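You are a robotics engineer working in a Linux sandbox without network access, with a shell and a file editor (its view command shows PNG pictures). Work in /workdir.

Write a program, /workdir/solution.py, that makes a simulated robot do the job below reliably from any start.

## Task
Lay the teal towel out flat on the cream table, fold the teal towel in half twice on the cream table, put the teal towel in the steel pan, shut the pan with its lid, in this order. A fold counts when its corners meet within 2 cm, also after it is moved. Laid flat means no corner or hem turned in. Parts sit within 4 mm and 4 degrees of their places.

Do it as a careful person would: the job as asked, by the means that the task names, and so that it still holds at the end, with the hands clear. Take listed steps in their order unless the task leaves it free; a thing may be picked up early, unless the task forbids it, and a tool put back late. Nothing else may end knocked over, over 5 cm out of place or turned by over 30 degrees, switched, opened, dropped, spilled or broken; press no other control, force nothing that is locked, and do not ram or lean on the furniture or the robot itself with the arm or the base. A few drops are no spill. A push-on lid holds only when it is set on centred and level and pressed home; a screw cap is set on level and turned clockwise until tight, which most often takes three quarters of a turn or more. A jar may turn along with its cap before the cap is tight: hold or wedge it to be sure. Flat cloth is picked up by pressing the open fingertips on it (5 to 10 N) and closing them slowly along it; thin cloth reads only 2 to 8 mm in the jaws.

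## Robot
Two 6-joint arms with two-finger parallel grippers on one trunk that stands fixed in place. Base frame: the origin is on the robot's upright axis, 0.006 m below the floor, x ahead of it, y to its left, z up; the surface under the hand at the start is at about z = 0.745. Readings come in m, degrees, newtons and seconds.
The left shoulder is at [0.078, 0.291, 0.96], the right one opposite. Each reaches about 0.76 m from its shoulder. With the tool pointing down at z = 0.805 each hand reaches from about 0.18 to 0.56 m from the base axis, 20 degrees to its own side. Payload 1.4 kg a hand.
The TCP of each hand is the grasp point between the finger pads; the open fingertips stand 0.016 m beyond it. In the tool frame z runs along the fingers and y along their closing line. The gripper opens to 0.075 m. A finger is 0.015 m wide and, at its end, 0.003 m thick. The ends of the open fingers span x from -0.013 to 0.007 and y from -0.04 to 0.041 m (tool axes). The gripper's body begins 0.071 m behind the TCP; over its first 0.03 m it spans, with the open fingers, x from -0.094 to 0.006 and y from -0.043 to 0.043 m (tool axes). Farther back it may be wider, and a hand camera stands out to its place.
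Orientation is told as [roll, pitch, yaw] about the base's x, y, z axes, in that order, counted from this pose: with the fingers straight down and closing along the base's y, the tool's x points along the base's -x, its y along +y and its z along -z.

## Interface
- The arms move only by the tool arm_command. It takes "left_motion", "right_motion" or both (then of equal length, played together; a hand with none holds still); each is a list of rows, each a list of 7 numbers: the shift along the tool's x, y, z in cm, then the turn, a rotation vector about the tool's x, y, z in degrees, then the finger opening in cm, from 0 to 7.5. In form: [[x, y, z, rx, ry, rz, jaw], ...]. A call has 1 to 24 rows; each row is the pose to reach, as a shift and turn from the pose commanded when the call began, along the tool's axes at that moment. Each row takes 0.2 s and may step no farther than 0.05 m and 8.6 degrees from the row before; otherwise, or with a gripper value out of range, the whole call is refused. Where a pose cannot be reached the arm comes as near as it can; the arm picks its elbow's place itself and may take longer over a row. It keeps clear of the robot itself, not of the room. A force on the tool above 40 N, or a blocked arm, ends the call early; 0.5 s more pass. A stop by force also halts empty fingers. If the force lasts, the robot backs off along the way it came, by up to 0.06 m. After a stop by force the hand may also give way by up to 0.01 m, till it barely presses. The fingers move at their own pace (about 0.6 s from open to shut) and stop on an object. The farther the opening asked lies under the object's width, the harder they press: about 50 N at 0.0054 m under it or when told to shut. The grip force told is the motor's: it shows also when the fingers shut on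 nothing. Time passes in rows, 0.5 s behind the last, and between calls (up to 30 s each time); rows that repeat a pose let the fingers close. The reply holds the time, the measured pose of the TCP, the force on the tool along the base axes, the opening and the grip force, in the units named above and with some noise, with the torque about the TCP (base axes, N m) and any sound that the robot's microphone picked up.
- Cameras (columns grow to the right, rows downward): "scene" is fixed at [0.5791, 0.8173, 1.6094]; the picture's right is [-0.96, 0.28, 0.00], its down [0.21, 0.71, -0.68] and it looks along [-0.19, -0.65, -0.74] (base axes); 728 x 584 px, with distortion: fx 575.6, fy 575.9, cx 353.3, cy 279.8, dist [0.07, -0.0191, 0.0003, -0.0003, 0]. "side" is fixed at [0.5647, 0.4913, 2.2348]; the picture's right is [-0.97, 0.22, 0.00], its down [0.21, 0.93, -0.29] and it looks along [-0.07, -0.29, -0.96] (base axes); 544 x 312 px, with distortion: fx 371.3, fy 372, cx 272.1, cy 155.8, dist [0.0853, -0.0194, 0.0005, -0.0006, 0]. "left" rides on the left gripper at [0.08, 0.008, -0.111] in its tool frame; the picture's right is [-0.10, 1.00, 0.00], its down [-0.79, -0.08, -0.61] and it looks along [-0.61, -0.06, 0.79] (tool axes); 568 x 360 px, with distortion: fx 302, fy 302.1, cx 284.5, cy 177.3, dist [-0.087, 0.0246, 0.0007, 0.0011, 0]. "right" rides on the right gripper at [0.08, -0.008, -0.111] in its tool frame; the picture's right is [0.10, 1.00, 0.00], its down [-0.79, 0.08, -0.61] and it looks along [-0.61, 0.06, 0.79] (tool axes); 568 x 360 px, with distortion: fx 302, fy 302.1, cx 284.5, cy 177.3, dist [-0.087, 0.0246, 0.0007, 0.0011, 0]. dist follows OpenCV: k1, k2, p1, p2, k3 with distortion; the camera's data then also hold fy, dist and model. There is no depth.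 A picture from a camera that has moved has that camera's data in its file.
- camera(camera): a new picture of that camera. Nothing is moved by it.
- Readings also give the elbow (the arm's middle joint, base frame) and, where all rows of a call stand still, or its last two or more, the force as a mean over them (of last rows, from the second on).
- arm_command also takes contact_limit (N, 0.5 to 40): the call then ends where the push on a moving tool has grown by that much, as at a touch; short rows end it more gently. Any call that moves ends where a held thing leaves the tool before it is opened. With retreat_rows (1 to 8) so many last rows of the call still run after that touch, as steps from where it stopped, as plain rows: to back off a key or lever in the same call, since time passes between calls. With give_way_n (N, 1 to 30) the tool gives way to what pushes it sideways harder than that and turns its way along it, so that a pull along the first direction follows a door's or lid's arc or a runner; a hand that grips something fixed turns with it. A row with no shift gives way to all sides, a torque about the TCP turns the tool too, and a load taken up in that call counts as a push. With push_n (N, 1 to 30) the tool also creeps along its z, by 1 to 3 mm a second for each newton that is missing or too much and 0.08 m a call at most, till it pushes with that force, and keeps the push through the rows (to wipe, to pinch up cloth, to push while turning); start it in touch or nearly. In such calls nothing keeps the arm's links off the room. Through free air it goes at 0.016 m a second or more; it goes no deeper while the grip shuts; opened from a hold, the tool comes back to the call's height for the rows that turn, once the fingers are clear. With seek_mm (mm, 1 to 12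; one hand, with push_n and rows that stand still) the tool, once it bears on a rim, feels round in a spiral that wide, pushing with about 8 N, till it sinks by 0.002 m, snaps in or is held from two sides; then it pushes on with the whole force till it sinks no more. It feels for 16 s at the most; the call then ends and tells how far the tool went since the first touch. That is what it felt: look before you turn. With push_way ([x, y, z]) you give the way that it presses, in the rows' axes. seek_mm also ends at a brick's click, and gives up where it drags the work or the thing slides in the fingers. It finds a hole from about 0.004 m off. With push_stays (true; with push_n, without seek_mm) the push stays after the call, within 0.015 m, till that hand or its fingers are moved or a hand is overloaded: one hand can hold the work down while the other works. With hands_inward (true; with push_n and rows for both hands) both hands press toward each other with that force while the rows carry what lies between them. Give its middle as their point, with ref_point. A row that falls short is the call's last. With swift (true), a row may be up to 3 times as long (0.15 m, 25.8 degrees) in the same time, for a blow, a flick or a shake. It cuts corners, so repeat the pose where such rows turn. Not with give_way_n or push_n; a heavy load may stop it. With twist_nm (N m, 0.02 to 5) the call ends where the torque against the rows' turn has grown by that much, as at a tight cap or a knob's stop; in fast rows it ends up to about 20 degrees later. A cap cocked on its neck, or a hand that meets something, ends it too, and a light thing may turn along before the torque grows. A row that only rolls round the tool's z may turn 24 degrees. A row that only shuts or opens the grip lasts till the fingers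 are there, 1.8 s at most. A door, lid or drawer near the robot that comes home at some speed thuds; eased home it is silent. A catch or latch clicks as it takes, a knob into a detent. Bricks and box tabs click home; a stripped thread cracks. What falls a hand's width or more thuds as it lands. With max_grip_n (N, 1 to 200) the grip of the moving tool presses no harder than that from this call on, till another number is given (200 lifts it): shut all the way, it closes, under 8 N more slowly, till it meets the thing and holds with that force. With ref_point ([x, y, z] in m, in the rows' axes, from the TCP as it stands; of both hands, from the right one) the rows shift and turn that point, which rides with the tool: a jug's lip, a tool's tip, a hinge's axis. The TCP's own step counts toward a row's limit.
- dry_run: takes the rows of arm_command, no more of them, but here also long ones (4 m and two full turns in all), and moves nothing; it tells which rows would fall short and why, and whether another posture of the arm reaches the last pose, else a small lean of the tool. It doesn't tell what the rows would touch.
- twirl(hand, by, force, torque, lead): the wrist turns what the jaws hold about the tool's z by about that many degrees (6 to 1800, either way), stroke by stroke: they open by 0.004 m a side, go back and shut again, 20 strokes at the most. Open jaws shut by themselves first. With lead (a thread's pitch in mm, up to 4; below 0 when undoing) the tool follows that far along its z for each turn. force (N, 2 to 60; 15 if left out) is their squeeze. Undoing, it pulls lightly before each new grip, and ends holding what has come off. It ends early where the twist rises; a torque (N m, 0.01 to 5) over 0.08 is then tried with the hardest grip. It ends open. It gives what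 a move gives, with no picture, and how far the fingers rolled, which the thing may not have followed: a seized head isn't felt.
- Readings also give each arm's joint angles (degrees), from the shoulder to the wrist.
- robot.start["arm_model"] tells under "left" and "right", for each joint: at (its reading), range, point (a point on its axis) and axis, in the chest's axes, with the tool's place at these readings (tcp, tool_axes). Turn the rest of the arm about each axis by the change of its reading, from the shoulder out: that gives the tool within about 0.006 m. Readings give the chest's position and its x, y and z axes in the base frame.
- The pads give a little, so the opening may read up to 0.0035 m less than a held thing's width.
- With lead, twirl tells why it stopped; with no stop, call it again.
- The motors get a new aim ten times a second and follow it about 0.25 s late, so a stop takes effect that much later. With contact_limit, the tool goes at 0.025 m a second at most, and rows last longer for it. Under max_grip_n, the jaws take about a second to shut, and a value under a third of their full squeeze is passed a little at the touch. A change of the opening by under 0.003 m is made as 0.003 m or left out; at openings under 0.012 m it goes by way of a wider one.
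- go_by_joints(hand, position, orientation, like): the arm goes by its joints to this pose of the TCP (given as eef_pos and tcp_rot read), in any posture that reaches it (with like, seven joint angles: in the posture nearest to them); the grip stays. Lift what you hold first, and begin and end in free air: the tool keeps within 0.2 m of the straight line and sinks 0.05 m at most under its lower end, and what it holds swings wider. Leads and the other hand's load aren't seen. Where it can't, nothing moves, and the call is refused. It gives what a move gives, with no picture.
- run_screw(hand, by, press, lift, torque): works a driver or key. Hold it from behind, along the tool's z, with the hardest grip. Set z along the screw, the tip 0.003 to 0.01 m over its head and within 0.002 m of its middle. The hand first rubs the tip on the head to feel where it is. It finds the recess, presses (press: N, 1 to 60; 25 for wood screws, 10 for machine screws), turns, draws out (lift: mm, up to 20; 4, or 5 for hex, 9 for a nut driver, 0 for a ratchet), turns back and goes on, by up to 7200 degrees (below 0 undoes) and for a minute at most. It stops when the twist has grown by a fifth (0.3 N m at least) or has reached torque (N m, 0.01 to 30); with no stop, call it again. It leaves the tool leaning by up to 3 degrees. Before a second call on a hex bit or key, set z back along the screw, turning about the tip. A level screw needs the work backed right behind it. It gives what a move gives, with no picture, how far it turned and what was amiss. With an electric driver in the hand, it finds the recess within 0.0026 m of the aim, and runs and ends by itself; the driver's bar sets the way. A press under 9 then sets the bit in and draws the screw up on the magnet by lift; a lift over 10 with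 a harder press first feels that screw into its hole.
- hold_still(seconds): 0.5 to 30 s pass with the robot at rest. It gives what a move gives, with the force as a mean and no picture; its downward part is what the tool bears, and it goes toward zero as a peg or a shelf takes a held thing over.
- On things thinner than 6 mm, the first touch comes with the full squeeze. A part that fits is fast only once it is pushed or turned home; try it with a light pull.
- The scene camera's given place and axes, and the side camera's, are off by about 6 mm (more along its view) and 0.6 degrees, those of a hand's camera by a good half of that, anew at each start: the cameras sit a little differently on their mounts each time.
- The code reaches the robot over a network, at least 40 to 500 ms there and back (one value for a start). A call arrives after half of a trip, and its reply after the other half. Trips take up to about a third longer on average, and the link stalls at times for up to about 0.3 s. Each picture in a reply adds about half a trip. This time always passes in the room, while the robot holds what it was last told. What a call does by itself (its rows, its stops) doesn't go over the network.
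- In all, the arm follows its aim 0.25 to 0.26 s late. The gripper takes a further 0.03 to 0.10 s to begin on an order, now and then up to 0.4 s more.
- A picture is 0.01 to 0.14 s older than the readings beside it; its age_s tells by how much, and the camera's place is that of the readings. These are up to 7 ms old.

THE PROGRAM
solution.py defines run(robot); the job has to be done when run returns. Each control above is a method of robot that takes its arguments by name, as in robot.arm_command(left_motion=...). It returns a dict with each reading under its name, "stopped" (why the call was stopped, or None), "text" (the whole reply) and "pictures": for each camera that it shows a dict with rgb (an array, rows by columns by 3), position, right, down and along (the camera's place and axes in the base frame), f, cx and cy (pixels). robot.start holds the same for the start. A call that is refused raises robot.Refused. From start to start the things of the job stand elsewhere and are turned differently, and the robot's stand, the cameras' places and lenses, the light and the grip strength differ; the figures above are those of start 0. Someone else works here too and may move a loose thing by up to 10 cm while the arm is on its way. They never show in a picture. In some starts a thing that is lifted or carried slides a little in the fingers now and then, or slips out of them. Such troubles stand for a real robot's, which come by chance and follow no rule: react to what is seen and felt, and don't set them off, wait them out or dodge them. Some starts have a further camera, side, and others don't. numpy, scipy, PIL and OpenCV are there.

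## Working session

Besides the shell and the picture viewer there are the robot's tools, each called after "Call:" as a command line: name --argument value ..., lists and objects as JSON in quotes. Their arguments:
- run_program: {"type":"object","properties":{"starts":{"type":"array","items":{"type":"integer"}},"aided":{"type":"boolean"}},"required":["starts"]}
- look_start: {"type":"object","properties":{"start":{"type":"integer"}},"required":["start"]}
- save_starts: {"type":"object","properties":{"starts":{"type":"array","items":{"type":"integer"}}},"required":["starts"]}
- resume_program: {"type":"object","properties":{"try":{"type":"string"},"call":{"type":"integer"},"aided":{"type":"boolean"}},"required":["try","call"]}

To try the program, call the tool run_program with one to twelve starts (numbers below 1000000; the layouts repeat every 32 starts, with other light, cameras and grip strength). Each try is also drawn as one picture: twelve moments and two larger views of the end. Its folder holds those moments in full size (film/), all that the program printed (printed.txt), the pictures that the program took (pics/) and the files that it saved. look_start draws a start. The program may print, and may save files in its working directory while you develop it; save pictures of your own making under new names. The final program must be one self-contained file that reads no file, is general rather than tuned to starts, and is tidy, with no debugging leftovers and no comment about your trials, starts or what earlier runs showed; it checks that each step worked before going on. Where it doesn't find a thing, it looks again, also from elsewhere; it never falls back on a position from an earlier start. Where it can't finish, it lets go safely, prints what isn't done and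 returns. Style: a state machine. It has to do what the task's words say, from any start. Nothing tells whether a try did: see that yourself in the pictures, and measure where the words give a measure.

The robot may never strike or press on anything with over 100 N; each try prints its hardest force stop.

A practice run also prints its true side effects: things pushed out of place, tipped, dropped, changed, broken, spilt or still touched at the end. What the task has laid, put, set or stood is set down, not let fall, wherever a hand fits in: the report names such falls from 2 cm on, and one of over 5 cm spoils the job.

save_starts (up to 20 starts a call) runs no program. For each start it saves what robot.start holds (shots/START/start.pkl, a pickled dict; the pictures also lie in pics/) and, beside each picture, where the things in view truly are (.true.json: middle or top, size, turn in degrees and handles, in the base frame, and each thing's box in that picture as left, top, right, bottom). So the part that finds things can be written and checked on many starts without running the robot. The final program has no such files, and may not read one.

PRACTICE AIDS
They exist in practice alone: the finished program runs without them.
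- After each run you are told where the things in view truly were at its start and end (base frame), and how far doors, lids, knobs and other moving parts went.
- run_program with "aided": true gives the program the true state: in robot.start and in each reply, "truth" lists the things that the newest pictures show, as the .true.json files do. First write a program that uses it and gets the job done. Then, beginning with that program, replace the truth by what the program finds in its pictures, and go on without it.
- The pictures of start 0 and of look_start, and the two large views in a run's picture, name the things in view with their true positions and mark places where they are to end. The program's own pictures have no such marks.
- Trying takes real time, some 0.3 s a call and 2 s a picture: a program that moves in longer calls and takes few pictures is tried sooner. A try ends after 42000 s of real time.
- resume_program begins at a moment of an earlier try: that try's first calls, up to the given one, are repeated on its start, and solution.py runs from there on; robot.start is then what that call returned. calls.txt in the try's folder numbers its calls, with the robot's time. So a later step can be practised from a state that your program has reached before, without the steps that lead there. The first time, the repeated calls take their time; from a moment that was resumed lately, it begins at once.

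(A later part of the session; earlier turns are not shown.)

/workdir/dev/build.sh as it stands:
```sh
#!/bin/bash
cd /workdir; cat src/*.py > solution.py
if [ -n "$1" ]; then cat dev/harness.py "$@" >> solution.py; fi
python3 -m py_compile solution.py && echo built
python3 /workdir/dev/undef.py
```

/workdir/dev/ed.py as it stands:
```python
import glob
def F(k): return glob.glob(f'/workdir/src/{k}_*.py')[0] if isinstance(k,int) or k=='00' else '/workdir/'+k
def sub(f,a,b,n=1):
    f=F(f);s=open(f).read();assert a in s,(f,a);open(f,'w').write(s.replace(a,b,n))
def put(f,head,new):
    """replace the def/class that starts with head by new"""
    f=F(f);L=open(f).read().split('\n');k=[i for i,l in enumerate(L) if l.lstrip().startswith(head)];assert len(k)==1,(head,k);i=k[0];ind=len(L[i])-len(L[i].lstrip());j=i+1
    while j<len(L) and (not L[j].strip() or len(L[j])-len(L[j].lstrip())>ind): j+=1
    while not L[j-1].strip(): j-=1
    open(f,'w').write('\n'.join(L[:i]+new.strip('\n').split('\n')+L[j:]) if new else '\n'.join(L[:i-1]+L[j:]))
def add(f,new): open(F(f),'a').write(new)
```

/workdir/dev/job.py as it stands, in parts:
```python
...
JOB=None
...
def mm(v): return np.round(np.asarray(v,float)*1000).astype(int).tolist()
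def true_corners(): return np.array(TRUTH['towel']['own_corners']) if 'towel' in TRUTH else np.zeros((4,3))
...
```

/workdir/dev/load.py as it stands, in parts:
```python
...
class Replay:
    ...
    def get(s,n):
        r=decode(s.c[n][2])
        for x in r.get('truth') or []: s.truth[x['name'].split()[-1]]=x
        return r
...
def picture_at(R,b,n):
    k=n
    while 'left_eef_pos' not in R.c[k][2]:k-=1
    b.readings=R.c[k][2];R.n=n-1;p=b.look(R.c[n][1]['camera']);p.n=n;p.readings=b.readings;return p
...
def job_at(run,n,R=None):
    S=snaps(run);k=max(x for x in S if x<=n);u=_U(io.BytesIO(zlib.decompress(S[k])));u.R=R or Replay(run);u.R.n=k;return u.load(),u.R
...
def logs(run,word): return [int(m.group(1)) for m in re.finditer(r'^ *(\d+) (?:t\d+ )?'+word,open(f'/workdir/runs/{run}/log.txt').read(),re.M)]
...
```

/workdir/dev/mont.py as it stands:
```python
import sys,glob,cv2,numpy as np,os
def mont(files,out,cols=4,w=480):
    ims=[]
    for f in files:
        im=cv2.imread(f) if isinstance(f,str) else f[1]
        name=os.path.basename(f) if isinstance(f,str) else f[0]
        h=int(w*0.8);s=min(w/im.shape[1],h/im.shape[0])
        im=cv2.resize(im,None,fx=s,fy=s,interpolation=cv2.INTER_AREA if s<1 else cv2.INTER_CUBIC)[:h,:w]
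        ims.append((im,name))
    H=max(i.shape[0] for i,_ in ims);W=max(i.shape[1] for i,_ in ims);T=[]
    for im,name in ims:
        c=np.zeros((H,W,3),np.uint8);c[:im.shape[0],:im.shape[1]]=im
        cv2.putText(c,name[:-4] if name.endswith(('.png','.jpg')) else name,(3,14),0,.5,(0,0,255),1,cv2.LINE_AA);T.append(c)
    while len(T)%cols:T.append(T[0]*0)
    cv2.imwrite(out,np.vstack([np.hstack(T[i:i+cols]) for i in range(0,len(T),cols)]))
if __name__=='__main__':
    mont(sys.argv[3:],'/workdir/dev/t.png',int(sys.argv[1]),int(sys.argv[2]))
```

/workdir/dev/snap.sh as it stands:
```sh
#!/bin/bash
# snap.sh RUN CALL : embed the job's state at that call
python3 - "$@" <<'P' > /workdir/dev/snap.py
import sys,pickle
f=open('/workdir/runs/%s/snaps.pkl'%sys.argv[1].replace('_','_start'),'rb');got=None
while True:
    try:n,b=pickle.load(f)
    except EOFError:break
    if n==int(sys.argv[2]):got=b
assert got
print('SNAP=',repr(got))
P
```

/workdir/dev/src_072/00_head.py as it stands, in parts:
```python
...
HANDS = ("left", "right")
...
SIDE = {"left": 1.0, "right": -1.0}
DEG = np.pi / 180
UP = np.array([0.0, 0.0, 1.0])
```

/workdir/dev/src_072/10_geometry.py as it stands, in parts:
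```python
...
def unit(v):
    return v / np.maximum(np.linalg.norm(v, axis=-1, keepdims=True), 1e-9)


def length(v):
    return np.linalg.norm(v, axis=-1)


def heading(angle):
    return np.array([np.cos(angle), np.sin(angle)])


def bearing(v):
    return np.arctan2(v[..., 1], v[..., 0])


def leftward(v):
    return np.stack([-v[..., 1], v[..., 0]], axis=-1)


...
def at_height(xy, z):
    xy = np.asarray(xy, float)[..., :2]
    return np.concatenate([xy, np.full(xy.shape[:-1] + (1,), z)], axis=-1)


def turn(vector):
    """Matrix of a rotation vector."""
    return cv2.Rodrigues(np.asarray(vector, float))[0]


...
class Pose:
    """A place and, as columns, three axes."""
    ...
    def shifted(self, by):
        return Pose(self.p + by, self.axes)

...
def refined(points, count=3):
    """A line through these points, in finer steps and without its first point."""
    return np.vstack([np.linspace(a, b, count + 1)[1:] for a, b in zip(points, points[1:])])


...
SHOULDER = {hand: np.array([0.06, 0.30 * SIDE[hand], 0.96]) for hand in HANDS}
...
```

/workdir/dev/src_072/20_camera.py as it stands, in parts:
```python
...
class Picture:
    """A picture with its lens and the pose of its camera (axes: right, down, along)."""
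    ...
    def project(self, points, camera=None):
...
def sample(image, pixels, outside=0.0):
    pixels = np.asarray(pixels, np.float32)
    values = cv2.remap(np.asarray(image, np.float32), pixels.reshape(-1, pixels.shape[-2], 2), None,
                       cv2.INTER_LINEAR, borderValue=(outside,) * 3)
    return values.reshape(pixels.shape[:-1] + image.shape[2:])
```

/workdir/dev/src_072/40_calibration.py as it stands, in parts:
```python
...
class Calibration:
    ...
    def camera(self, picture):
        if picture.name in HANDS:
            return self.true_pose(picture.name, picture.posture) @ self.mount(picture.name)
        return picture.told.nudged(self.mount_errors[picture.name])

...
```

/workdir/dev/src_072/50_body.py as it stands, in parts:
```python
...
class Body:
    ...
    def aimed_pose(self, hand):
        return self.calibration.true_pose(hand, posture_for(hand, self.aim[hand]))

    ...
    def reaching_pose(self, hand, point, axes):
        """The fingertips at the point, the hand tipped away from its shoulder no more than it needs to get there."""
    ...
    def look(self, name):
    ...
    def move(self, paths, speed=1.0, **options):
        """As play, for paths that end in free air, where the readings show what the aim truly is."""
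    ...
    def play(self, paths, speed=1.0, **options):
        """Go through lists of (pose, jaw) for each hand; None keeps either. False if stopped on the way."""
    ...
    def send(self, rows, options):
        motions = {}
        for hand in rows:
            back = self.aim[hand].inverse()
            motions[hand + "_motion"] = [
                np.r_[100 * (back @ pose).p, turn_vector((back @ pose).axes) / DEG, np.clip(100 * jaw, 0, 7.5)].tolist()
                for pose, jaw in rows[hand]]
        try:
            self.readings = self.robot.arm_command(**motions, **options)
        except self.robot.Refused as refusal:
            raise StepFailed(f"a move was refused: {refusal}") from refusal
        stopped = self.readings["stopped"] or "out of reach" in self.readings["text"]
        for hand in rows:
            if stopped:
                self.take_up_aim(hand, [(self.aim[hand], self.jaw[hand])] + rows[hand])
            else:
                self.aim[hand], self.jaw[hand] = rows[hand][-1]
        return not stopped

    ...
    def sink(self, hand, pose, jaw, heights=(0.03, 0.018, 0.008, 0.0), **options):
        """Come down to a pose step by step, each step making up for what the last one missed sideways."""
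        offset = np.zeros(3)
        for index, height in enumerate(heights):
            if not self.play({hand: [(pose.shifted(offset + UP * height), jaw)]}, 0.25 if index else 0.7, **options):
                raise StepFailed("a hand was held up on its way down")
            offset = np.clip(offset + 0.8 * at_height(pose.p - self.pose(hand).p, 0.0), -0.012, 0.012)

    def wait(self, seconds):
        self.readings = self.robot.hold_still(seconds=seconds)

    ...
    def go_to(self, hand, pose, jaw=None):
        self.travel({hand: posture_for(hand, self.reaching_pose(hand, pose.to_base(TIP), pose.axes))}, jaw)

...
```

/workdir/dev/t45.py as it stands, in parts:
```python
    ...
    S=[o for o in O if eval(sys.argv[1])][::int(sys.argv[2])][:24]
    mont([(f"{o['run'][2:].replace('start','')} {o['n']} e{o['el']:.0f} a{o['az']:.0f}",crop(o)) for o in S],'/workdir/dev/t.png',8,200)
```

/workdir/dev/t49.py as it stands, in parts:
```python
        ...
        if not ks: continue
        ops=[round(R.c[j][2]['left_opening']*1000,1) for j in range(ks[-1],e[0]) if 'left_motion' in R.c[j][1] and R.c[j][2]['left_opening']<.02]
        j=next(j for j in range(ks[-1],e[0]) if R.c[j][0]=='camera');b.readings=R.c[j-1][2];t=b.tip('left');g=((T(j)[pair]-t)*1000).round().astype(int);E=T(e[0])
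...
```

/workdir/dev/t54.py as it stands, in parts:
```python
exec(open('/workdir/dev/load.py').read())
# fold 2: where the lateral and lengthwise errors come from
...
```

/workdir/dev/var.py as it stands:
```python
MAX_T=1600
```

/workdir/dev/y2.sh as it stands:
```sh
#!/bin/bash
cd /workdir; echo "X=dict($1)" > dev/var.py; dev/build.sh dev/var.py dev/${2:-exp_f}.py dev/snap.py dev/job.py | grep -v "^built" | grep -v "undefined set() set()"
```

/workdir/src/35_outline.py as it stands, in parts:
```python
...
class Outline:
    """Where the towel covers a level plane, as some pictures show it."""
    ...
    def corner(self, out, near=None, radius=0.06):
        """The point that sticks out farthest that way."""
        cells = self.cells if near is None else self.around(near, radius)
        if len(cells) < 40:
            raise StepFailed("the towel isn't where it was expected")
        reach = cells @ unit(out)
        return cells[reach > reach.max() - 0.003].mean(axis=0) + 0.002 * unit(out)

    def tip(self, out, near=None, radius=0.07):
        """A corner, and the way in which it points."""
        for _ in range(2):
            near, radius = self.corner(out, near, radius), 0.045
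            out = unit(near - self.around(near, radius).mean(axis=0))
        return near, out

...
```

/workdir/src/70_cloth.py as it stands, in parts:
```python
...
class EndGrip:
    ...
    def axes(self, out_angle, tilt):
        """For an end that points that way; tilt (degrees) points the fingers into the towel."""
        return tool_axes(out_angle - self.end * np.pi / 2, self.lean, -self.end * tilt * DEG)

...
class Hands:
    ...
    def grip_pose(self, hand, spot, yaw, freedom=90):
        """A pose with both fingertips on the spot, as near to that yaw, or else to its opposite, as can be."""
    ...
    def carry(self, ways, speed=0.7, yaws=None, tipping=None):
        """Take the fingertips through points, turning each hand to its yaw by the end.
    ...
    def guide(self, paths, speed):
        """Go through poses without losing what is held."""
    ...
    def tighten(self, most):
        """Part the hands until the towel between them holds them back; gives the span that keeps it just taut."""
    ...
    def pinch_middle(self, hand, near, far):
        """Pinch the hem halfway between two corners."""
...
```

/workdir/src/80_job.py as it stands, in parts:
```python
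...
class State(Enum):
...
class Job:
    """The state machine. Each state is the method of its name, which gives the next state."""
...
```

```bash
cd /workdir; cat > dev/t55.py <<'E'
exec(open('/workdir/dev/load.py').read())
# collect steep pictures of stacked corners (2 or 4 layers) with truth
out=pickle.load(open('/workdir/dev/corners2.pkl','rb')) if os.path.exists('/workdir/dev/corners2.pkl') else []
for run in sum((runs(k) for k in sys.argv[1:]),[]):
    ns=logs(run,'FOLD_ONCE')
    if not ns or any(o['run']==run for o in out): continue
    job,R=job_at(run,ns[0]);b=job.body;z=job.scene.table_z;T=None;rd=None
    for n,(name,kw,r) in enumerate(R.c):
        T=None
        for x in r.get('truth') or []:
            if 'towel' in x['name']:T=np.array(x['own_corners']);mid=np.array(x['centre']);op=x['lies_open']
            if x['name']=='steel pan':pan=np.array(x.get('centre') or x['top'])
        if 'right_opening' in r: rd=r
        if name!='camera' or kw['camera'] not in HANDS or T is None or n<ns[0] or min(rd[h+'_opening'] for h in HANDS)<.025 or T[:,2].max()>z+.05: continue
        D=length(T[:,None,:2]-T[:,:2])
        groups=[[0,1,2,3]] if D.max()<.06 else [[1,2],[0,3]] if max(D[1,2],D[0,3])<.04 and D[0,1]>.42 and op>.45 else []
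        for g in groups:
            C=T[g];C=C[np.argsort(C[:,2])];p=picture_at(R,b,n);d=p.camera.p-C.mean(0);px=p.project(C.mean(0))
            if not(25<px[0]<543 and 25<px[1]<335) or p.hidden[int(px[1]),int(px[0])] or length(d)>.5: continue
            out.append(dict(run=run,n=n,T=C,mid=mid,z=z,hand=kw['camera'],raw=r['pictures'][kw['camera']],cam=(p.camera.p,p.camera.axes),hidden=np.packbits(p.hidden>0),inpan=length((mid-pan)[:2])<.08,dist=length(d),el=np.arcsin(unit(d)[2])/DEG,az=bearing(d)/DEG))
pickle.dump(out,open('/workdir/dev/corners2.pkl','wb'))
print(len(out),Counter((len(o['T']),o['inpan'],int(o['dist']*20)/20,int(o['el']/15)*15) for o in out).most_common(16))
E
python3 dev/t55.py 054 066 074; cat > dev/t56.py <<'E'
exec(open('/workdir/dev/load.py').read())
O=pickle.load(open('/workdir/dev/corners2.pkl','rb'))
def pic(o):
    p=Picture(o['hand'],dict(o['raw'],rgb=cv2.imdecode(o['raw']['rgb'],1)));p.camera=Pose(*o['cam']);p.hidden=np.unpackbits(o['hidden']).reshape(p.hidden.shape);return p
def frame(o):
    """out (along), side (across) directions of the corner"""
    d=(o['T'].mean(0)-o['mid'])[:2];e=1 if (len(o['T'])==2 and d[1]>0) or (len(o['T'])==4 and o['run'] in('074_start13',)) else -1
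    out=heading(bearing(d)+e*(34 if len(o['T'])==4 else 18.5)*DEG);return out,-e*leftward(out)
def crop(o,marks=()):
    p=pic(o);out,side=frame(o);c=o['T'][:,:2].mean(0);s=np.arange(-.025,.055,.0004);h=o['z']+(.008 if len(o['T'])==2 else .02)
    g=at_height(c-s[:,None,None]*side-s[None,:,None]*out,h);im=sample(p.rgb,p.project(g));t=sample(p.towel,p.project(g))>.5
    im=np.ascontiguousarray(np.clip(im*170/np.percentile(im[t][:,1],80),0,255).astype(np.uint8))
    for q,col in [(o['T'][-1,:2],(255,0,0))]+[(m,(255,255,0)) for m in marks]: cv2.circle(im,(int(((c-q)@out+.025)/.0004),int(((c-q)@side+.025)/.0004)),2,col,-1)
    return im
if 't56' in sys.argv[0]:
    S=[o for o in O if eval(sys.argv[1])];print(len(S));S=S[::max(1,len(S)//32)][:32]
    mont([(f"{o['run'][1:].replace('start','')} {o['n']} e{o['el']:.0f}",crop(o)) for o in S],'/workdir/dev/t.png',8,200)
E
python3 dev/t56.py "len(o['T'])==4 and o['dist']<.32 and o['el']>72"
```

```text
943 [((4, np.False_, 0.2, 60), 102), ((4, np.False_, 0.2, 45), 96), ((2, np.False_, 0.4, 60), 92), ((4, np.False_, 0.25, 75), 74), ((4, np.False_, 0.35, 60), 58), ((2, np.False_, 0.35, 75), 49), ((2, np.False_, 0.25, 75), 49), ((2, np.False_, 0.25, 45), 49), ((4, np.False_, 0.2, 30), 47), ((2, np.False_, 0.4, 75), 45), ((2, np.False_, 0.3, 75), 43), ((4, np.False_, 0.25, 45), 40), ((4, np.False_, 0.25, 60), 40), ((2, np.False_, 0.2, 45), 30), ((4, np.True_, 0.35, 75), 15), ((4, np.True_, 0.35, 60), 10)]
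95
```

View /workdir/dev/t.png

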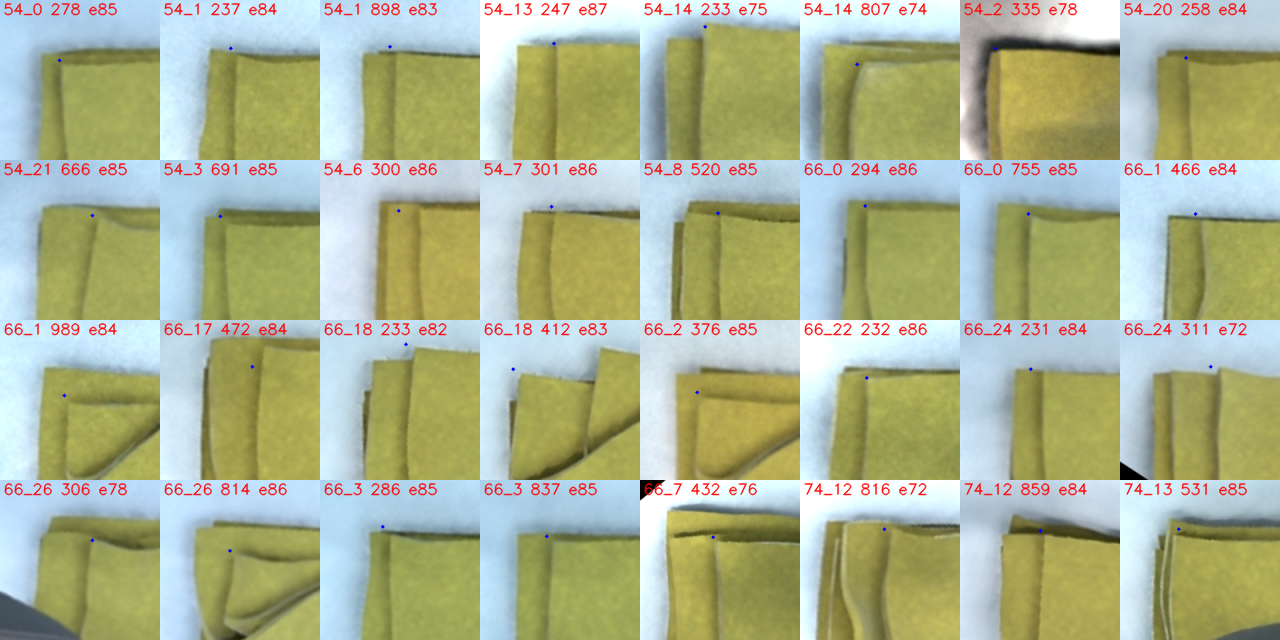

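```bash
cd /workdir; cat > src/37_stack.py <<'E'


# ---------------------------------------------------------------- measuring a fold

class Stack:
    """Corners that lie on each other, seen from above. Each layer ends in a step up from its own shadow."""

    CELL, CLEAR_STEP = 0.001, 0.06

    def __init__(self, picture, z, corner, out, side):
        inward = np.arange(-0.025, 0.075, self.CELL)
        self.grid = corner - inward[:, None, None] * side - inward[None, :, None] * out
        pixels = picture.project(at_height(self.grid, z))
        self.seen = np.mean(sample(picture.hidden, pixels, 1.0)[15:60, 15:60]) < 0.05
        cloth, grey = sample(picture.towel, pixels) > 0.5, sample(picture.grey, pixels)
        score = self.last_edges(cloth, grey) + self.last_edges(cloth.T, grey.T).T
        row, column = np.unravel_index(score[:70, :70].argmax(), (70, 70))
        self.top = self.grid[row, column]
        cells = np.vstack([self.top, self.grid[ndimage.binary_erosion(cloth)]])
        corners = np.array([self.top] + [cells[np.argmax(cells @ (share * out + (1 - share) * side))] for share in (0.3, 0.5, 0.7)])
        self.gap = length(corners[:, None] - corners).max()
        self.short = ((corners - self.top) @ np.column_stack([out, side])).max(axis=0)

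    def last_edges(self, cloth, grey):
        """For each cell, how clearly an edge runs down its column from there, with no other edge farther in."""
        outer, inner = (np.roll(grey, shift, axis=1) for shift in (1, -2))
        step = np.where(np.roll(cloth, 2, axis=1), inner - outer, self.CLEAR_STEP)
        step = np.clip(np.where(cloth, step, -1), -0.5 * self.CLEAR_STEP, 1.3 * self.CLEAR_STEP)
        lines = np.max([np.mean([np.roll(step, (-down, -round(slant * down)), axis=(0, 1)) for down in range(1, 19)], axis=0)
                        for slant in np.arange(-0.3, 0.31, 0.1)], axis=0)
        lines = np.minimum(lines, 0.8 * self.CLEAR_STEP + 0.2 * lines)
        lines[:, 72:] = 0
        return lines - np.max([np.roll(lines, -shift, axis=1) for shift in range(5, 28)], axis=0)
E
cat > dev/t57.py <<'E'
exec(open('/workdir/dev/t56.py').read())
S=[o for o in O if eval(sys.argv[1])];res=[]
for o in S:
    p=pic(o);out,side=frame(o);h=o['z']+(.008 if len(o['T'])==2 else .018)
    try: c=Outline([p],h,o['T'][:,:2].mean(0),.12).corner(out+side,o['T'][:,:2].mean(0),.05)
    except StepFailed: continue
    s=Stack(p,h,c,out,side);T=o['T'][:,:2];o['s']=s;o['g']=length(T[:,None]-T).max();o['sh']=((T-T[-1])@np.c_[out,side]).max(0);o['e']=s.short-o['sh']
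    if s.seen: res.append(o)
E=np.array([o['e'] for o in res])*1000;print(len(S),len(res),'short err pct',np.percentile(E,[2,10,50,90,98],axis=0).T.round(1))
G=np.array([[o['s'].gap,o['g']] for o in res])*1000
for lo,hi in ((0,6),(6,9),(9,12),(12,15),(15,18),(18,21),(21,25),(25,99)): print(lo,hi,*np.sort(G[(G[:,0]>=lo)&(G[:,0]<hi),1]).round().astype(int))
res.sort(key=lambda o:-np.abs(o['e']).max())
mont([(f"{o['run'][1:].replace('start','')} {o['n']} {o['s'].gap*1000:.0f}/{o['g']*1000:.0f}",crop(o,[o['s'].top])[...,::-1].copy()) for o in res[:16]],'/workdir/dev/t.png',8,200)
E
python3 dev/t57.py "len(o['T'])==4 and o['dist']<.32 and o['el']>72"
```

```text
95 94 short err pct [[-9.  -5.4  0.1 22.1 33.8]
 [-4.7 -2.5  0.  11.9 39.2]]
0 6 17 30
6 9 19 21 21
9 12 12 12 12 17 19 25 28
12 15 10 12 12 12 13 14 16 16 17 18 21 30 34
15 18 14 14 14 14 15 16 17 18 18 18 18 21 23 23 37
18 21 17 17 17 18 18 19 20 20 22 25
21 25 19 20 22 22 22 22 23 23 23 24 25 26 28 36 45
25 99 15 15 15 15 15 16 17 18 19 21 23 23 23 24 24 25 26 28 28 30 31 32 32 33 34 40 40 48 53
```

View /workdir/dev/t.png

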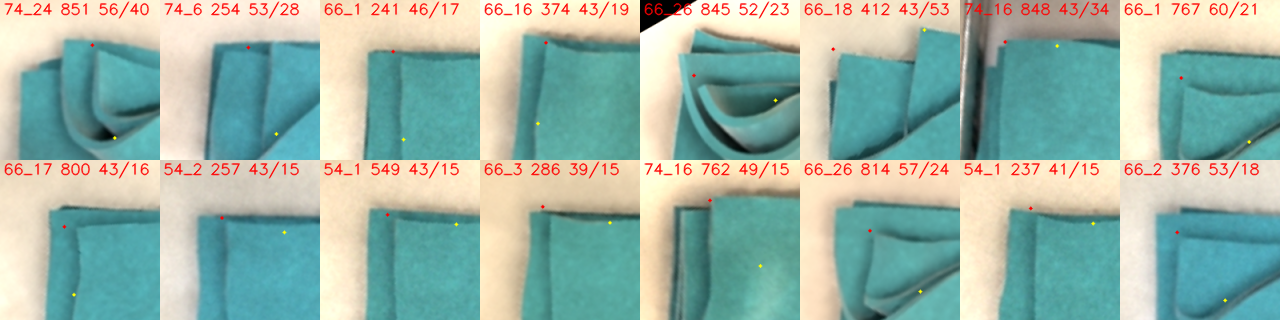

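```bash
cd /workdir; cat > /tmp/e.py <<'E'
exec(open('/workdir/dev/ed.py').read())
put(37,'def last_edges','''
    def last_edges(self, cloth, grey):
        """For each cell, how clearly an edge runs down its column from there, with no other edge farther in."""
        step = np.roll(grey, -2, axis=1) - np.roll(grey, 1, axis=1)
        step -= np.maximum(ndimage.median_filter(step, (3, 13)), 0)
        step = np.where(np.roll(cloth, 3, axis=1), step / self.CLEAR_STEP, 1.0)
        step = np.clip(np.where(cloth, step, 0), -1.5, 1.5)
        lines = np.max([np.mean([np.roll(step, (-down, -round(slant * down)), axis=(0, 1)) for down in range(2, 24)], axis=0)
                        for slant in np.arange(-0.3, 0.31, 0.075)], axis=0)
        lines = np.interp(lines, (0.2, 0.7, 1.5), (0, 0.8, 1))
        lines[:, 72:] = 0
        return lines * (1 - np.max([np.roll(lines, -shift, axis=1) for shift in range(7, 28)], axis=0))
''')
sub(37,'score = self.last_edges(cloth, grey) + self.last_edges(cloth.T, grey.T).T','score = (self.last_edges(cloth, grey) + 0.02) * (self.last_edges(cloth.T, grey.T).T + 0.02)')
E
python3 /tmp/e.py; python3 dev/t57.py "len(o['T'])==4 and o['dist']<.32 and o['el']>72"
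```

```text
95 94 short err pct [[-9.4 -5.  -0.8  3.5  7.7]
 [-7.9 -3.1  0.   3.   5.3]]
0 6 21 30
6 9 19 21
9 12 12 12 12 13 17 19 25 28 34
12 15 10 12 12 12 14 14 15 15 15 15 16 16 16 17 18 18 21 21 23 30
15 18 14 14 14 15 15 16 17 17 17 17 18 18 18 18 18 19 19 19 34 37
18 21 17 17 18 20 20 20 22 22 23 23 25
21 25 21 22 22 22 23 23 23 24 25 26 28 36 45
25 99 23 23 24 24 25 26 28 28 30 31 32 32 33 40 40 48 53
```

View /workdir/dev/t.png

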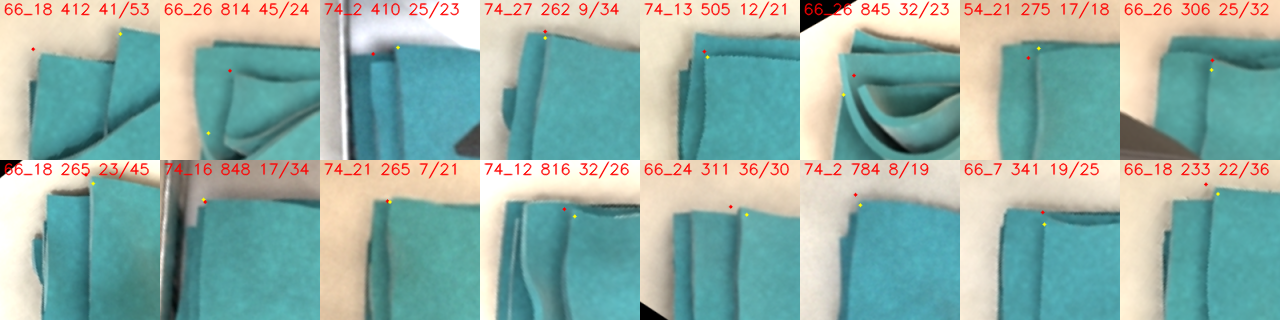

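```bash
cd /workdir; cat > dev/t58.py <<'E'
exec(open('/workdir/dev/t56.py').read())
S=[o for o in O if len(o['T'])==4 and o['el']<50 and abs(o['az']+90)<35];print(len(S))
ims=[]
for o in S[:24]:
    p=pic(o);out,side=frame(o);px=p.project(o['T']);c=px.mean(0);g=np.stack(np.meshgrid(np.arange(-55,55,.42),np.arange(-32,32,.42)),-1)*-1+c
    im=sample(p.rgb,g);t=sample(p.towel,g)>.5;im=np.clip(im*170/np.percentile(im[t][:,1],80),0,255).astype(np.uint8)
    d=(o['T'][:,:2]-o['T'][1,:2])*1000
    ims.append((f"e{o['el']:.0f} "+' '.join(f"{x@side:.0f},{-x@out:.0f}" for x in d[[0,2,3]]),im[...,::-1].copy()))
mont(ims,'/workdir/dev/t.png',6,262)
E
python3 dev/t58.py
```

```text
48
```

View /workdir/dev/t.png

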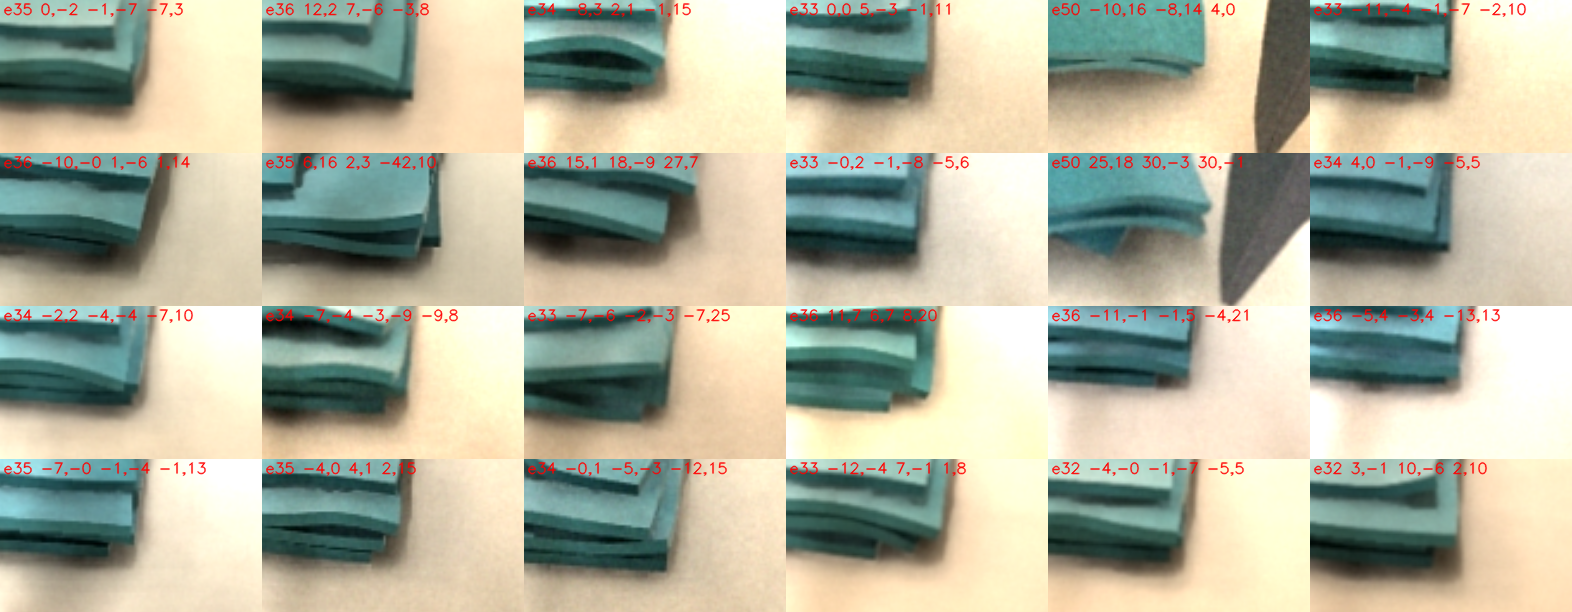

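```bash
cd /workdir; cat > dev/t59.py <<'E'
exec(open('/workdir/dev/t56.py').read())
S=[o for o in O if eval(sys.argv[1])];print(len(S))
ims=[]
for o in S[:24]:
    p=pic(o);out,side=frame(o);c=o['T'][:,:2].mean(0)
    g=at_height(c-np.arange(-.03,.18,.001)[:,None,None]*side-np.arange(-.03,.25,.001)[None,:,None]*out,o['z']+.018);im=sample(p.rgb,p.project(g));t=sample(p.towel,p.project(g))>.5
    im=np.clip(im*170/np.percentile(im[t][:,1],80),0,255).astype(np.uint8)
    ims.append((f"{o['run'][1:].replace('start','')} {o['n']}",im[...,::-1].copy()))
mont(ims,'/workdir/dev/t.png',6,250)
E
python3 dev/t59.py "len(o['T'])==4 and .26<o['dist']<.4 and o['el']>70 and o['run']>'074' and (o['inpan'] or o['n'] in (816,505,509,293,762,343,698,265,434,829,240,397,729,254,748))"
```

```text
19
```

View /workdir/dev/t.png

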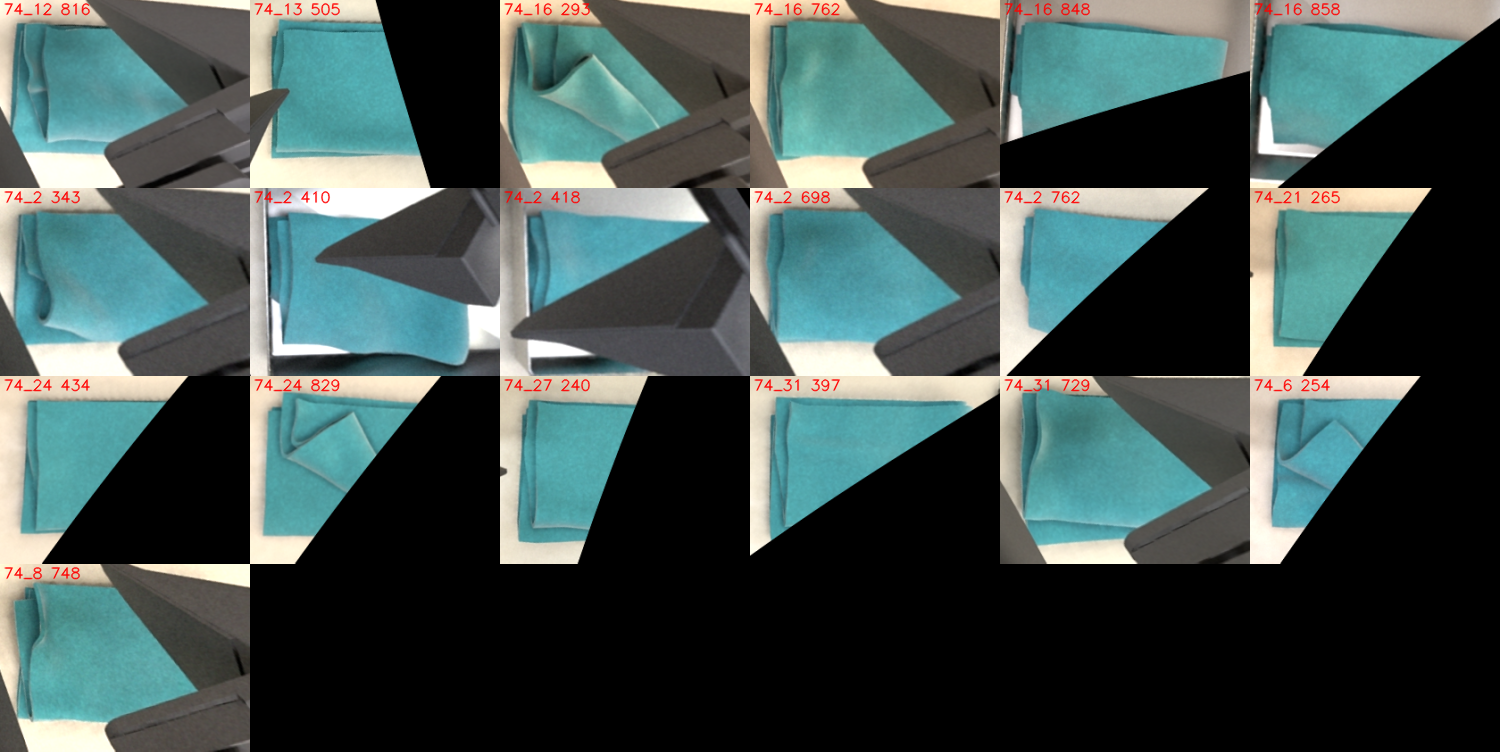

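```bash
cd /workdir; cat > dev/exp_s.py <<'E'
MAX_T=2500;STOP_AT=('recover','fetch_lid','grab','stow','inspect')
def tl(tag,h):
    b=JOB.body;b.look(h);c=true_corners()-UP*JOB.scene.table_z;o=[]
    for e in (1,-1):
        k=np.argsort(-e*c[:,1])[:2];k=k[np.argsort(c[k,2])];o+=[mm(c[k[0],:2]),mm(c[k[1]]-c[k[0]])]
    print('~',ROBOT.n,tag,'tip',mm(b.tip(h)-UP*JOB.scene.table_z),*o)
def nudge(self,h,spot,shift,Y):
    b,H=self.body,self.hands;g=H.grip_pose(h,spot,bearing(spot-SHOULDER[h][:2]));J=Y.get('jaw',.01)
    b.go_to(h,g.shifted(UP*.05),J);b.sink(h,g,J,(.03,.02,Y.get('z',.002)));tl('down',h);start=b.tip(h)[:2];p=b.aimed_pose(h);off=np.zeros(2)
    for i in range(5):
        miss=start+shift-b.tip(h)[:2]
        if length(miss)<.0015: break
        off=off+miss;b.play({h:[(p.shifted(at_height(off,0)),J)]},.15)
    tl(f'moved{i} {mm(off)}',h)
    q=p.shifted(at_height(shift,0));b.move({h:[(q.shifted(UP*r),J) for r in (0,.02,.08)]},.3);tl('up',h)
def _f2(self):
    S=self.shape
    for e,d,x in X['seq']:
        Y=dict(X,**x);h='left' if e>0 else 'right';tl(f'--- {e} {d}',h)
        nudge(self,h,S.corners[1,e]-Y['a']*S.across-e*Y['b']*S.along,d*S.across,Y)
    return State.INSPECT
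Job.fold_again=_f2
E
dev/snap.sh 069_24 36; dev/y2.sh 'a=.03,b=.03,seq=[(1,.01,{}),(-1,-.01,{}),(1,-.01,{}),(-1,.01,{}),(-1,.012,dict(z=-.004))]' exp_s
```

```text
(no output)
```

Call:
resume_program --try "069_start24" --call 205 --aided true

```text
start 24: the program ran to its end; ended at 448 s after 58 calls; force stops 0; side effects: none; picture: runs/075_start24/film.png
truly, at the start (base frame, m): teal towel middle [0.437, -0.075, 0.753], its own corners [[0.529, -0.014, 0.739], [0.459, -0.146, 0.744], [0.478, -0.098, 0.775], [0.329, 0.025, 0.735]], 27% lying open; cream table top [0.542, -0.101, 0.732], turned -96.0 degrees; steel pan top [0.54, -0.413, 0.736], turned 85.0 degrees; steel pan middle [0.54, -0.413, 0.762], turned 85.0 degrees; clear pan lid middle [0.543, 0.237, 0.752], turned 129.0 degrees
truly, at the end (base frame, m): teal towel middle [0.399, -0.006, 0.738], its own corners [[0.459, 0.217, 0.744], [0.478, -0.224, 0.74], [0.478, -0.223, 0.735], [0.454, 0.217, 0.735]], 52% lying open; cream table top [0.542, -0.101, 0.732], turned -96.0 degrees; steel pan top [0.54, -0.413, 0.736], turned 85.0 degrees; steel pan middle [0.54, -0.413, 0.762], turned 85.0 degrees; clear pan lid middle [0.458, 0.407, 0.752], turned 84.0 degrees
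```

```bash
cd /workdir; r=$(ls runs | tail -1); grep -v "^real" runs/$r/log.txt | sed 's/, /,/g' | cut -c1-200
```

```text
1 t389 FOLD_AGAIN 
~ 2 --- 1 0.01 tip [390,148,247] [453,221] [5,-1,9] [463,-224] [-1,-2,5]
~ 7 down tip [427,189,8] [453,220] [4,-2,12] [463,-224] [-1,-2,5]
~ 11 moved3 [20,1] tip [437,188,7] [462,218] [4,-3,11] [463,-224] [-1,-2,5]
~ 13 up tip [434,187,77] [462,217] [6,-1,8] [463,-224] [-1,-2,5]
~ 14 --- -1 -0.01 tip [361,-132,251] [462,217] [6,-1,8] [463,-224] [-1,-2,5]
~ 19 down tip [428,-193,6] [462,217] [6,-1,8] [463,-224] [-1,-2,5]
~ 22 moved2 [-18,-1] tip [419,-193,7] [462,217] [6,-1,8] [455,-226] [-1,-1,5]
~ 24 up tip [416,-195,78] [462,217] [6,-1,8] [455,-227] [0,-2,5]
~ 25 --- 1 -0.01 tip [434,187,77] [462,217] [6,-1,8] [455,-227] [0,-2,5]
~ 30 down tip [427,187,7] [462,217] [5,-1,9] [455,-227] [0,-2,5]
~ 34 moved3 [-20,2] tip [417,186,7] [452,216] [4,-2,14] [455,-227] [0,-2,5]
~ 36 up tip [413,188,76] [454,217] [5,0,9] [455,-227] [0,-2,5]
~ 37 --- -1 0.01 tip [416,-194,78] [454,217] [5,0,9] [455,-227] [0,-2,5]
~ 42 down tip [428,-193,7] [454,217] [5,0,9] [455,-227] [0,-1,5]
~ 45 moved2 [16,-1] tip [439,-192,7] [454,217] [5,0,9] [467,-225] [-1,-2,5]
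~ 47 up tip [434,-192,78] [454,217] [5,0,9] [466,-225] [0,-2,5]
~ 48 --- -1 0.012 tip [434,-192,78] [454,217] [5,0,9] [466,-225] [0,-2,5]
~ 53 down tip [429,-192,5] [454,217] [5,0,9] [466,-225] [0,-1,5]
~ 56 moved2 [22,1] tip [441,-193,5] [454,217] [5,0,9] [478,-223] [0,-2,5]
~ 58 up tip [439,-193,73] [454,217] [5,0,9] [478,-223] [0,-1,5]
58 stop at inspect
```

```bash
cd /workdir; cat > dev/t60.py <<'E'
exec(open('/workdir/dev/load.py').read())
# fold 1: pinch error at touch, after closing, hanging; final offset
rows=[]
for k in sys.argv[1:]:
 for run in runs(k):
    R=None
    for n in logs(run,'FOLD_ONCE'):
        n1=min([x for x in logs(run,'INSPECT') if x>n],default=0)
        if not n1 or n1-n>45: continue
        job,R=job_at(run,n,R);b=job.body;z=job.scene.table_z
        T=lambda i:next((np.array(x['own_corners']) for x in R.c[i][2].get('truth') or [] if 'towel' in x['name']),None)
        def tip(i,h): b.readings=R.c[i][2];return b.tip(h)
        F=T(n1+3);arm=[i for i in range(n+1,n1+1) if R.c[i][0]=='arm_command']
        for h in HANDS:
            P=[i for i in arm if 'push_n' in R.c[i][1] and h+'_motion' in R.c[i][1]]
            if len(P)!=2 or F is None: continue
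            C=T(P[0]);k2=np.argsort(-SIDE[h]*C[:,1])[:2];k2=k2[np.argsort(C[k2,0])];ax=unit((C[k2[1]]-C[k2[0]])[:2])
            e0=(tip(P[0],h)-C[k2].mean(0))[:2]@ax;C1=T(P[1]);mv=(C1-C)[k2,:2]@ax;dt=(tip(P[1],h)-tip(P[0],h))[:2]@ax
            both=[i for i in arm if len([x for x in R.c[i][1] if 'motion' in x])==2];ti=[i for i in both if len(R.c[i][1]['left_motion'])==1];ih=ti[-1] if ti else both[0]
            Hh=T(ih)[k2];dl=length(Hh-tip(ih,h));f=F[k2[0]]-F[k2[1]];dn=T(both[-2])[k2]
            rows.append([int(run[9:]),SIDE[h]]+list(1000*np.r_[length(C[k2[0]]-C[k2[1]]),e0,mv,dt,dl[0]-dl[1],Hh[1,2]-Hh[0,2],(dn[0]-dn[1])[:2]@ax,f[:2]@ax,f[2],R.c[ih][2][h+'_opening']]))
A=np.array(rows);np.save('/tmp/f1.npy',A);N='s side width e0 mvN mvF dtip dlen dz down fin z open'.split()
print(*N);print(A.mean(0).round(1));print(A.std(0).round(1));print(np.corrcoef(A.T)[N.index('fin')].round(2))
for r in A[np.argsort(A[:,10])][::2]: print(*['%4d'%round(x) for x in r[:-1]],'%.1f'%r[-1])
E
python3 dev/t60.py 074
```

```text
s side width e0 mvN mvF dtip dlen dz down fin z open
[ 15.2   0.  295.2   1.1  27.2 -17.4   4.5   1.    1.    0.2   0.1  -5.6   4.1]
[9.  1.  2.1 2.2 3.4 3.8 2.2 3.5 4.  7.3 7.1 1.5 0.2]
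[-0.27  0.2  -0.21  0.28 -0.14 -0.19 -0.08  0.45  0.46  1.    1.   -0.01 -0.17]
  13   -1  293    2   27  -13    6   -1    0  -13  -12   -4 4.2
   0   -1  295    0   26  -20    3    5    4  -10  -10   -4 4.0
  27   -1  299   -1   29  -18    5    3    4   -8   -8   -6 3.9
  12   -1  297    1   29  -16    4    0    2   -8   -8   -8 4.1
  24   -1  297   -1   30  -16    7   -3   -3   -7   -7   -6 4.3
  13    1  294    1   23  -20    2    0    0   -6   -6   -6 4.2
  27   -1  299    0   30  -19    4    1    1   -6   -5   -3 4.1
  13   -1  292    0   28  -10    9    0   -1   -5   -5   -5 4.3
  24    1  296    1   22  -20    2    0    0   -5   -5   -5 4.3
  16    1  295    0   25  -18    4    0    0   -4   -4   -5 4.1
  13    1  293    0   27  -18    4    0    0   -4   -3   -7 4.2
  14   -1  297    1   29  -17    6    2    2   -2   -2   -6 4.1
  12    1  297    2   28  -18    4    4    4   -2   -2   -9 4.1
   8   -1  295   -1   25  -20    3    0    0    0   -1   -5 4.3
  14    1  294    0   27  -16    5    0    0    1    0   -6 4.1
   6   -1  294   11   31  -11    8    4    4   -1    0   -5 4.2
  13   -1  297    1   30  -15    7   -2   -2    2    1   -6 4.2
   2    1  295    3   28  -17    3    2    3    2    2   -7 3.8
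   2   -1  296    0   28  -20    3    2    2    2    2   -5 3.8
  16   -1  296    0   28  -18    5    0   -2    4    3   -6 4.0
  12    1  295    1   31  -14    7    0    0    3    3   -6 3.7
  24    1  291    2   21  -17    1    2    1    5    6   -5 4.1
  24   -1  295    1   26  -17    4   -1   -2    6    6   -4 4.1
  12   -1  296   -1   23  -18    4    0    0    9    8   -6 4.1
   6    1  296    0   23  -20    2    0    0   10    9   -6 4.2
   0   -1  292    1   28  -10    7    3    3   13   12   -3 3.6
  12   -1  294    0   19  -18    1    0    0   13   13   -6 4.1
   8    1  293    3   24  -18    3    9   14   23   22   -5 4.3
```

```bash
cd /workdir; cat > dev/exp_l.py <<'E'
MAX_T=2500;STOP_AT=('recover','fetch_lid','grab','stow','inspect')
PATHS=dict(
 now=[(0.14,.17,80),(0.13,.14,80),(0.06,.112,80),(0.01,.075,65),(-.04,.035,45),(-.09,.02,28)],
 taut=[(0.24,.17,80),(0.23,.135,80),(0.13,.112,80),(0.05,.075,65),(-.03,.035,45),(-.09,.02,28)],
 taut50=[(0.2,.17,50),(0.19,.14,50),(0.11,.115,50),(0.04,.075,50),(-.03,.035,45),(-.09,.02,28)],
 slack=[(0.14,.17,80),(0.13,.135,80),(0.085,.105,80),(0.04,.06,70),(-.02,.03,50),(-.09,.02,28)],
 fast=[(0.2,.17,80),(0.19,.145,80),(0.1,.1,80),(0.03,.06,65),(-.04,.035,45),(-.09,.02,28)])
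def _f1(self):
    body, hands, corners = self.body, self.hands, self.shape.corners
    c=true_corners();K={}
    for h in HANDS: k=np.argsort(-SIDE[h]*c[:,1])[:2];K[h]=k[np.argsort(c[k,0])]
    for hand in HANDS: hands.pinch_middle(hand, corners[-1, SIDE[hand]], corners[1, SIDE[hand]])
    span = length(body.tip("left") - body.tip("right"))
    hands.carry(self.both((0.02, 0.12, span), (0.07, 0.2, span)), 0.5,{hand: self.site.yaw - SIDE[hand] * np.pi / 2 for hand in HANDS})
    span = hands.tighten(0.46);last=[(0.07,.2,0)];base={h:body.aimed_pose(h).axes for h in HANDS};res={}
    def go(steps,speed):
        S=refined(np.array(steps));W=self.both(*[(x,hh,span) for x,hh,_ in S])
        hands.guide({h:[body.reaching_pose(h,p,turn(-self.site.axes[:,1]*s[2]*DEG)@base[h]) for p,s in zip(W[h],S)] for h in HANDS},speed)
    for name in X['seq']:
        P=PATHS[name];go(last+[P[0]],.6);body.wait(1.);c=true_corners();hang=[mm((c[K[h][0]]-c[K[h][1]])[[0,2]]) for h in HANDS]
        go(P,1. if name=='fast' else .4);c=true_corners()
        res.setdefault(name,[]).append(' '.join(f'{a[0]},{a[1]}>{mm(c[K[h][0]]-c[K[h][1]])[0]}' for a,h in zip(hang,HANDS)));last=[P[-1],(0,.13,45)]
    for k,v in res.items(): print(k,' | '.join(v))
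    return State.INSPECT
Job.fold_once=_f1
E
dev/snap.sh 066_24 169; dev/y2.sh 'seq=["now","taut","taut50","slack","fast"]*4' exp_l
```

```text
(no output)
```

Call:
resume_program --try "066_start24" --call 169 --aided true

```text
start 24: the program ran to its end; ended at 586 s after 99 calls; force stops 0; side effects: face towel is still touched; picture: runs/076_start24/film.png
truly, at the start (base frame, m): teal towel middle [0.437, -0.075, 0.753], its own corners [[0.529, -0.014, 0.739], [0.459, -0.146, 0.744], [0.478, -0.098, 0.775], [0.329, 0.025, 0.735]], 27% lying open; cream table top [0.542, -0.101, 0.732], turned -96.0 degrees; steel pan top [0.54, -0.413, 0.736], turned 85.0 degrees; steel pan middle [0.54, -0.413, 0.762], turned 85.0 degrees; clear pan lid middle [0.543, 0.237, 0.752], turned 129.0 degrees
truly, at the end (base frame, m): teal towel middle [0.406, -0.004, 0.739], its own corners [[0.466, 0.221, 0.741], [0.475, -0.226, 0.736], [0.462, -0.23, 0.735], [0.473, 0.218, 0.736]], 50% lying open; cream table top [0.542, -0.101, 0.732], turned -96.0 degrees; steel pan top [0.54, -0.413, 0.736], turned 85.0 degrees; steel pan middle [0.54, -0.413, 0.762], turned 85.0 degrees; clear pan lid middle [0.458, 0.407, 0.752], turned 84.0 degrees
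```

```bash
cd /workdir; r=$(ls runs | tail -1); cut -c1-200 runs/$r/log.txt
```

```text
1 t317 FOLD_ONCE 
now -51,-21>-7 -15,-16>-4 | -9,-19>6 -9,-4>-10 | -11,-19>6 -6,-4>-9 | -8,-19>6 -6,-3>-9
taut -23,-10>-5 -17,-6>-7 | -10,-18>7 -11,-4>-11 | -9,-19>7 -8,-4>-8 | -9,-19>8 -7,-3>-10
taut50 -24,-9>-6 -10,-1>-12 | -13,-10>-5 -8,1>-14 | -12,-11>-3 -7,2>-13 | -12,-11>-4 -7,2>-14
slack -17,-19>-3 -9,-4>-14 | -9,-19>2 -7,-4>-17 | -8,-18>2 -10,-4>-16 | -8,-19>1 -7,-4>-17
fast -11,-18>6 -11,-4>-13 | -9,-19>8 -6,-4>-13 | -10,-18>8 -10,-4>-12 | -9,-19>7 -12,-3>-13
99 stop at inspect
real 866 cpu 2
```

```bash
cd /workdir; sed -i 's/R.c\[ih\]\[2\]\[h+._opening.\]\]))/(Hh[0]-Hh[1])[:2],f[1],(Hh.mean(0)-tip(ih,h))*[1,SIDE[h],1]]))/; s/fin z open/fin z sx sy fy mx my mz/; $d' dev/t60.py; cat >> dev/t60.py <<'E'
for cols in (['dz'],['dz','sx'],['dlen','sx'],['dz','sx','sy'],['dz','sx','mx'],['dz','sx','mx','my','mz','e0']):
    B=A.copy();B[:,N.index('sy')]*=B[:,1];X=np.c_[B[:,[N.index(c) for c in cols]],np.ones(len(A))];y=A[:,N.index('fin')];w=np.linalg.lstsq(X,y,rcond=None)[0];print(cols,w.round(2),(y-X@w).std().round(1))
P=[(A[i,10],A[i+1,10]) for i in range(len(A)-1) if A[i,1]==1 and A[i+1,1]==-1];print(np.corrcoef(np.array(P).T)[0,1])
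E
python3 dev/t60.py 074
```

```text
s side width e0 mvN mvF dtip dlen dz down fin z sx sy fy mx my mz
[  15.2    0.   295.2    1.1   27.2  -17.4    4.5    1.     1.     0.2    0.1   -5.6  -17.7   -0.3   -1.2   -0.5    7.1 -128.8]
[9.  1.  2.1 2.2 3.4 3.8 2.2 3.5 4.  7.3 7.1 1.5 7.8 2.6 2.7 7.  3.3 2.6]
[-0.27  0.2  -0.21  0.28 -0.14 -0.19 -0.08  0.45  0.46  1.    1.   -0.01  0.07  0.07  0.03  0.14  0.17  0.42]
['dz'] [ 0.83 -0.74] 6.3
['dz', 'sx'] [0.9  0.16 1.99] 6.2
['dlen', 'sx'] [0.97 0.14 1.56] 6.3
['dz', 'sx', 'sy'] [0.88 0.16 0.1  2.  ] 6.2
['dz', 'sx', 'mx'] [0.9  0.16 0.   2.01] 6.2
['dz', 'sx', 'mx', 'my', 'mz', 'e0'] [ 0.59  0.14 -0.02 -0.1   0.67  0.32 88.71] 6.0
0.23576888874051655
```

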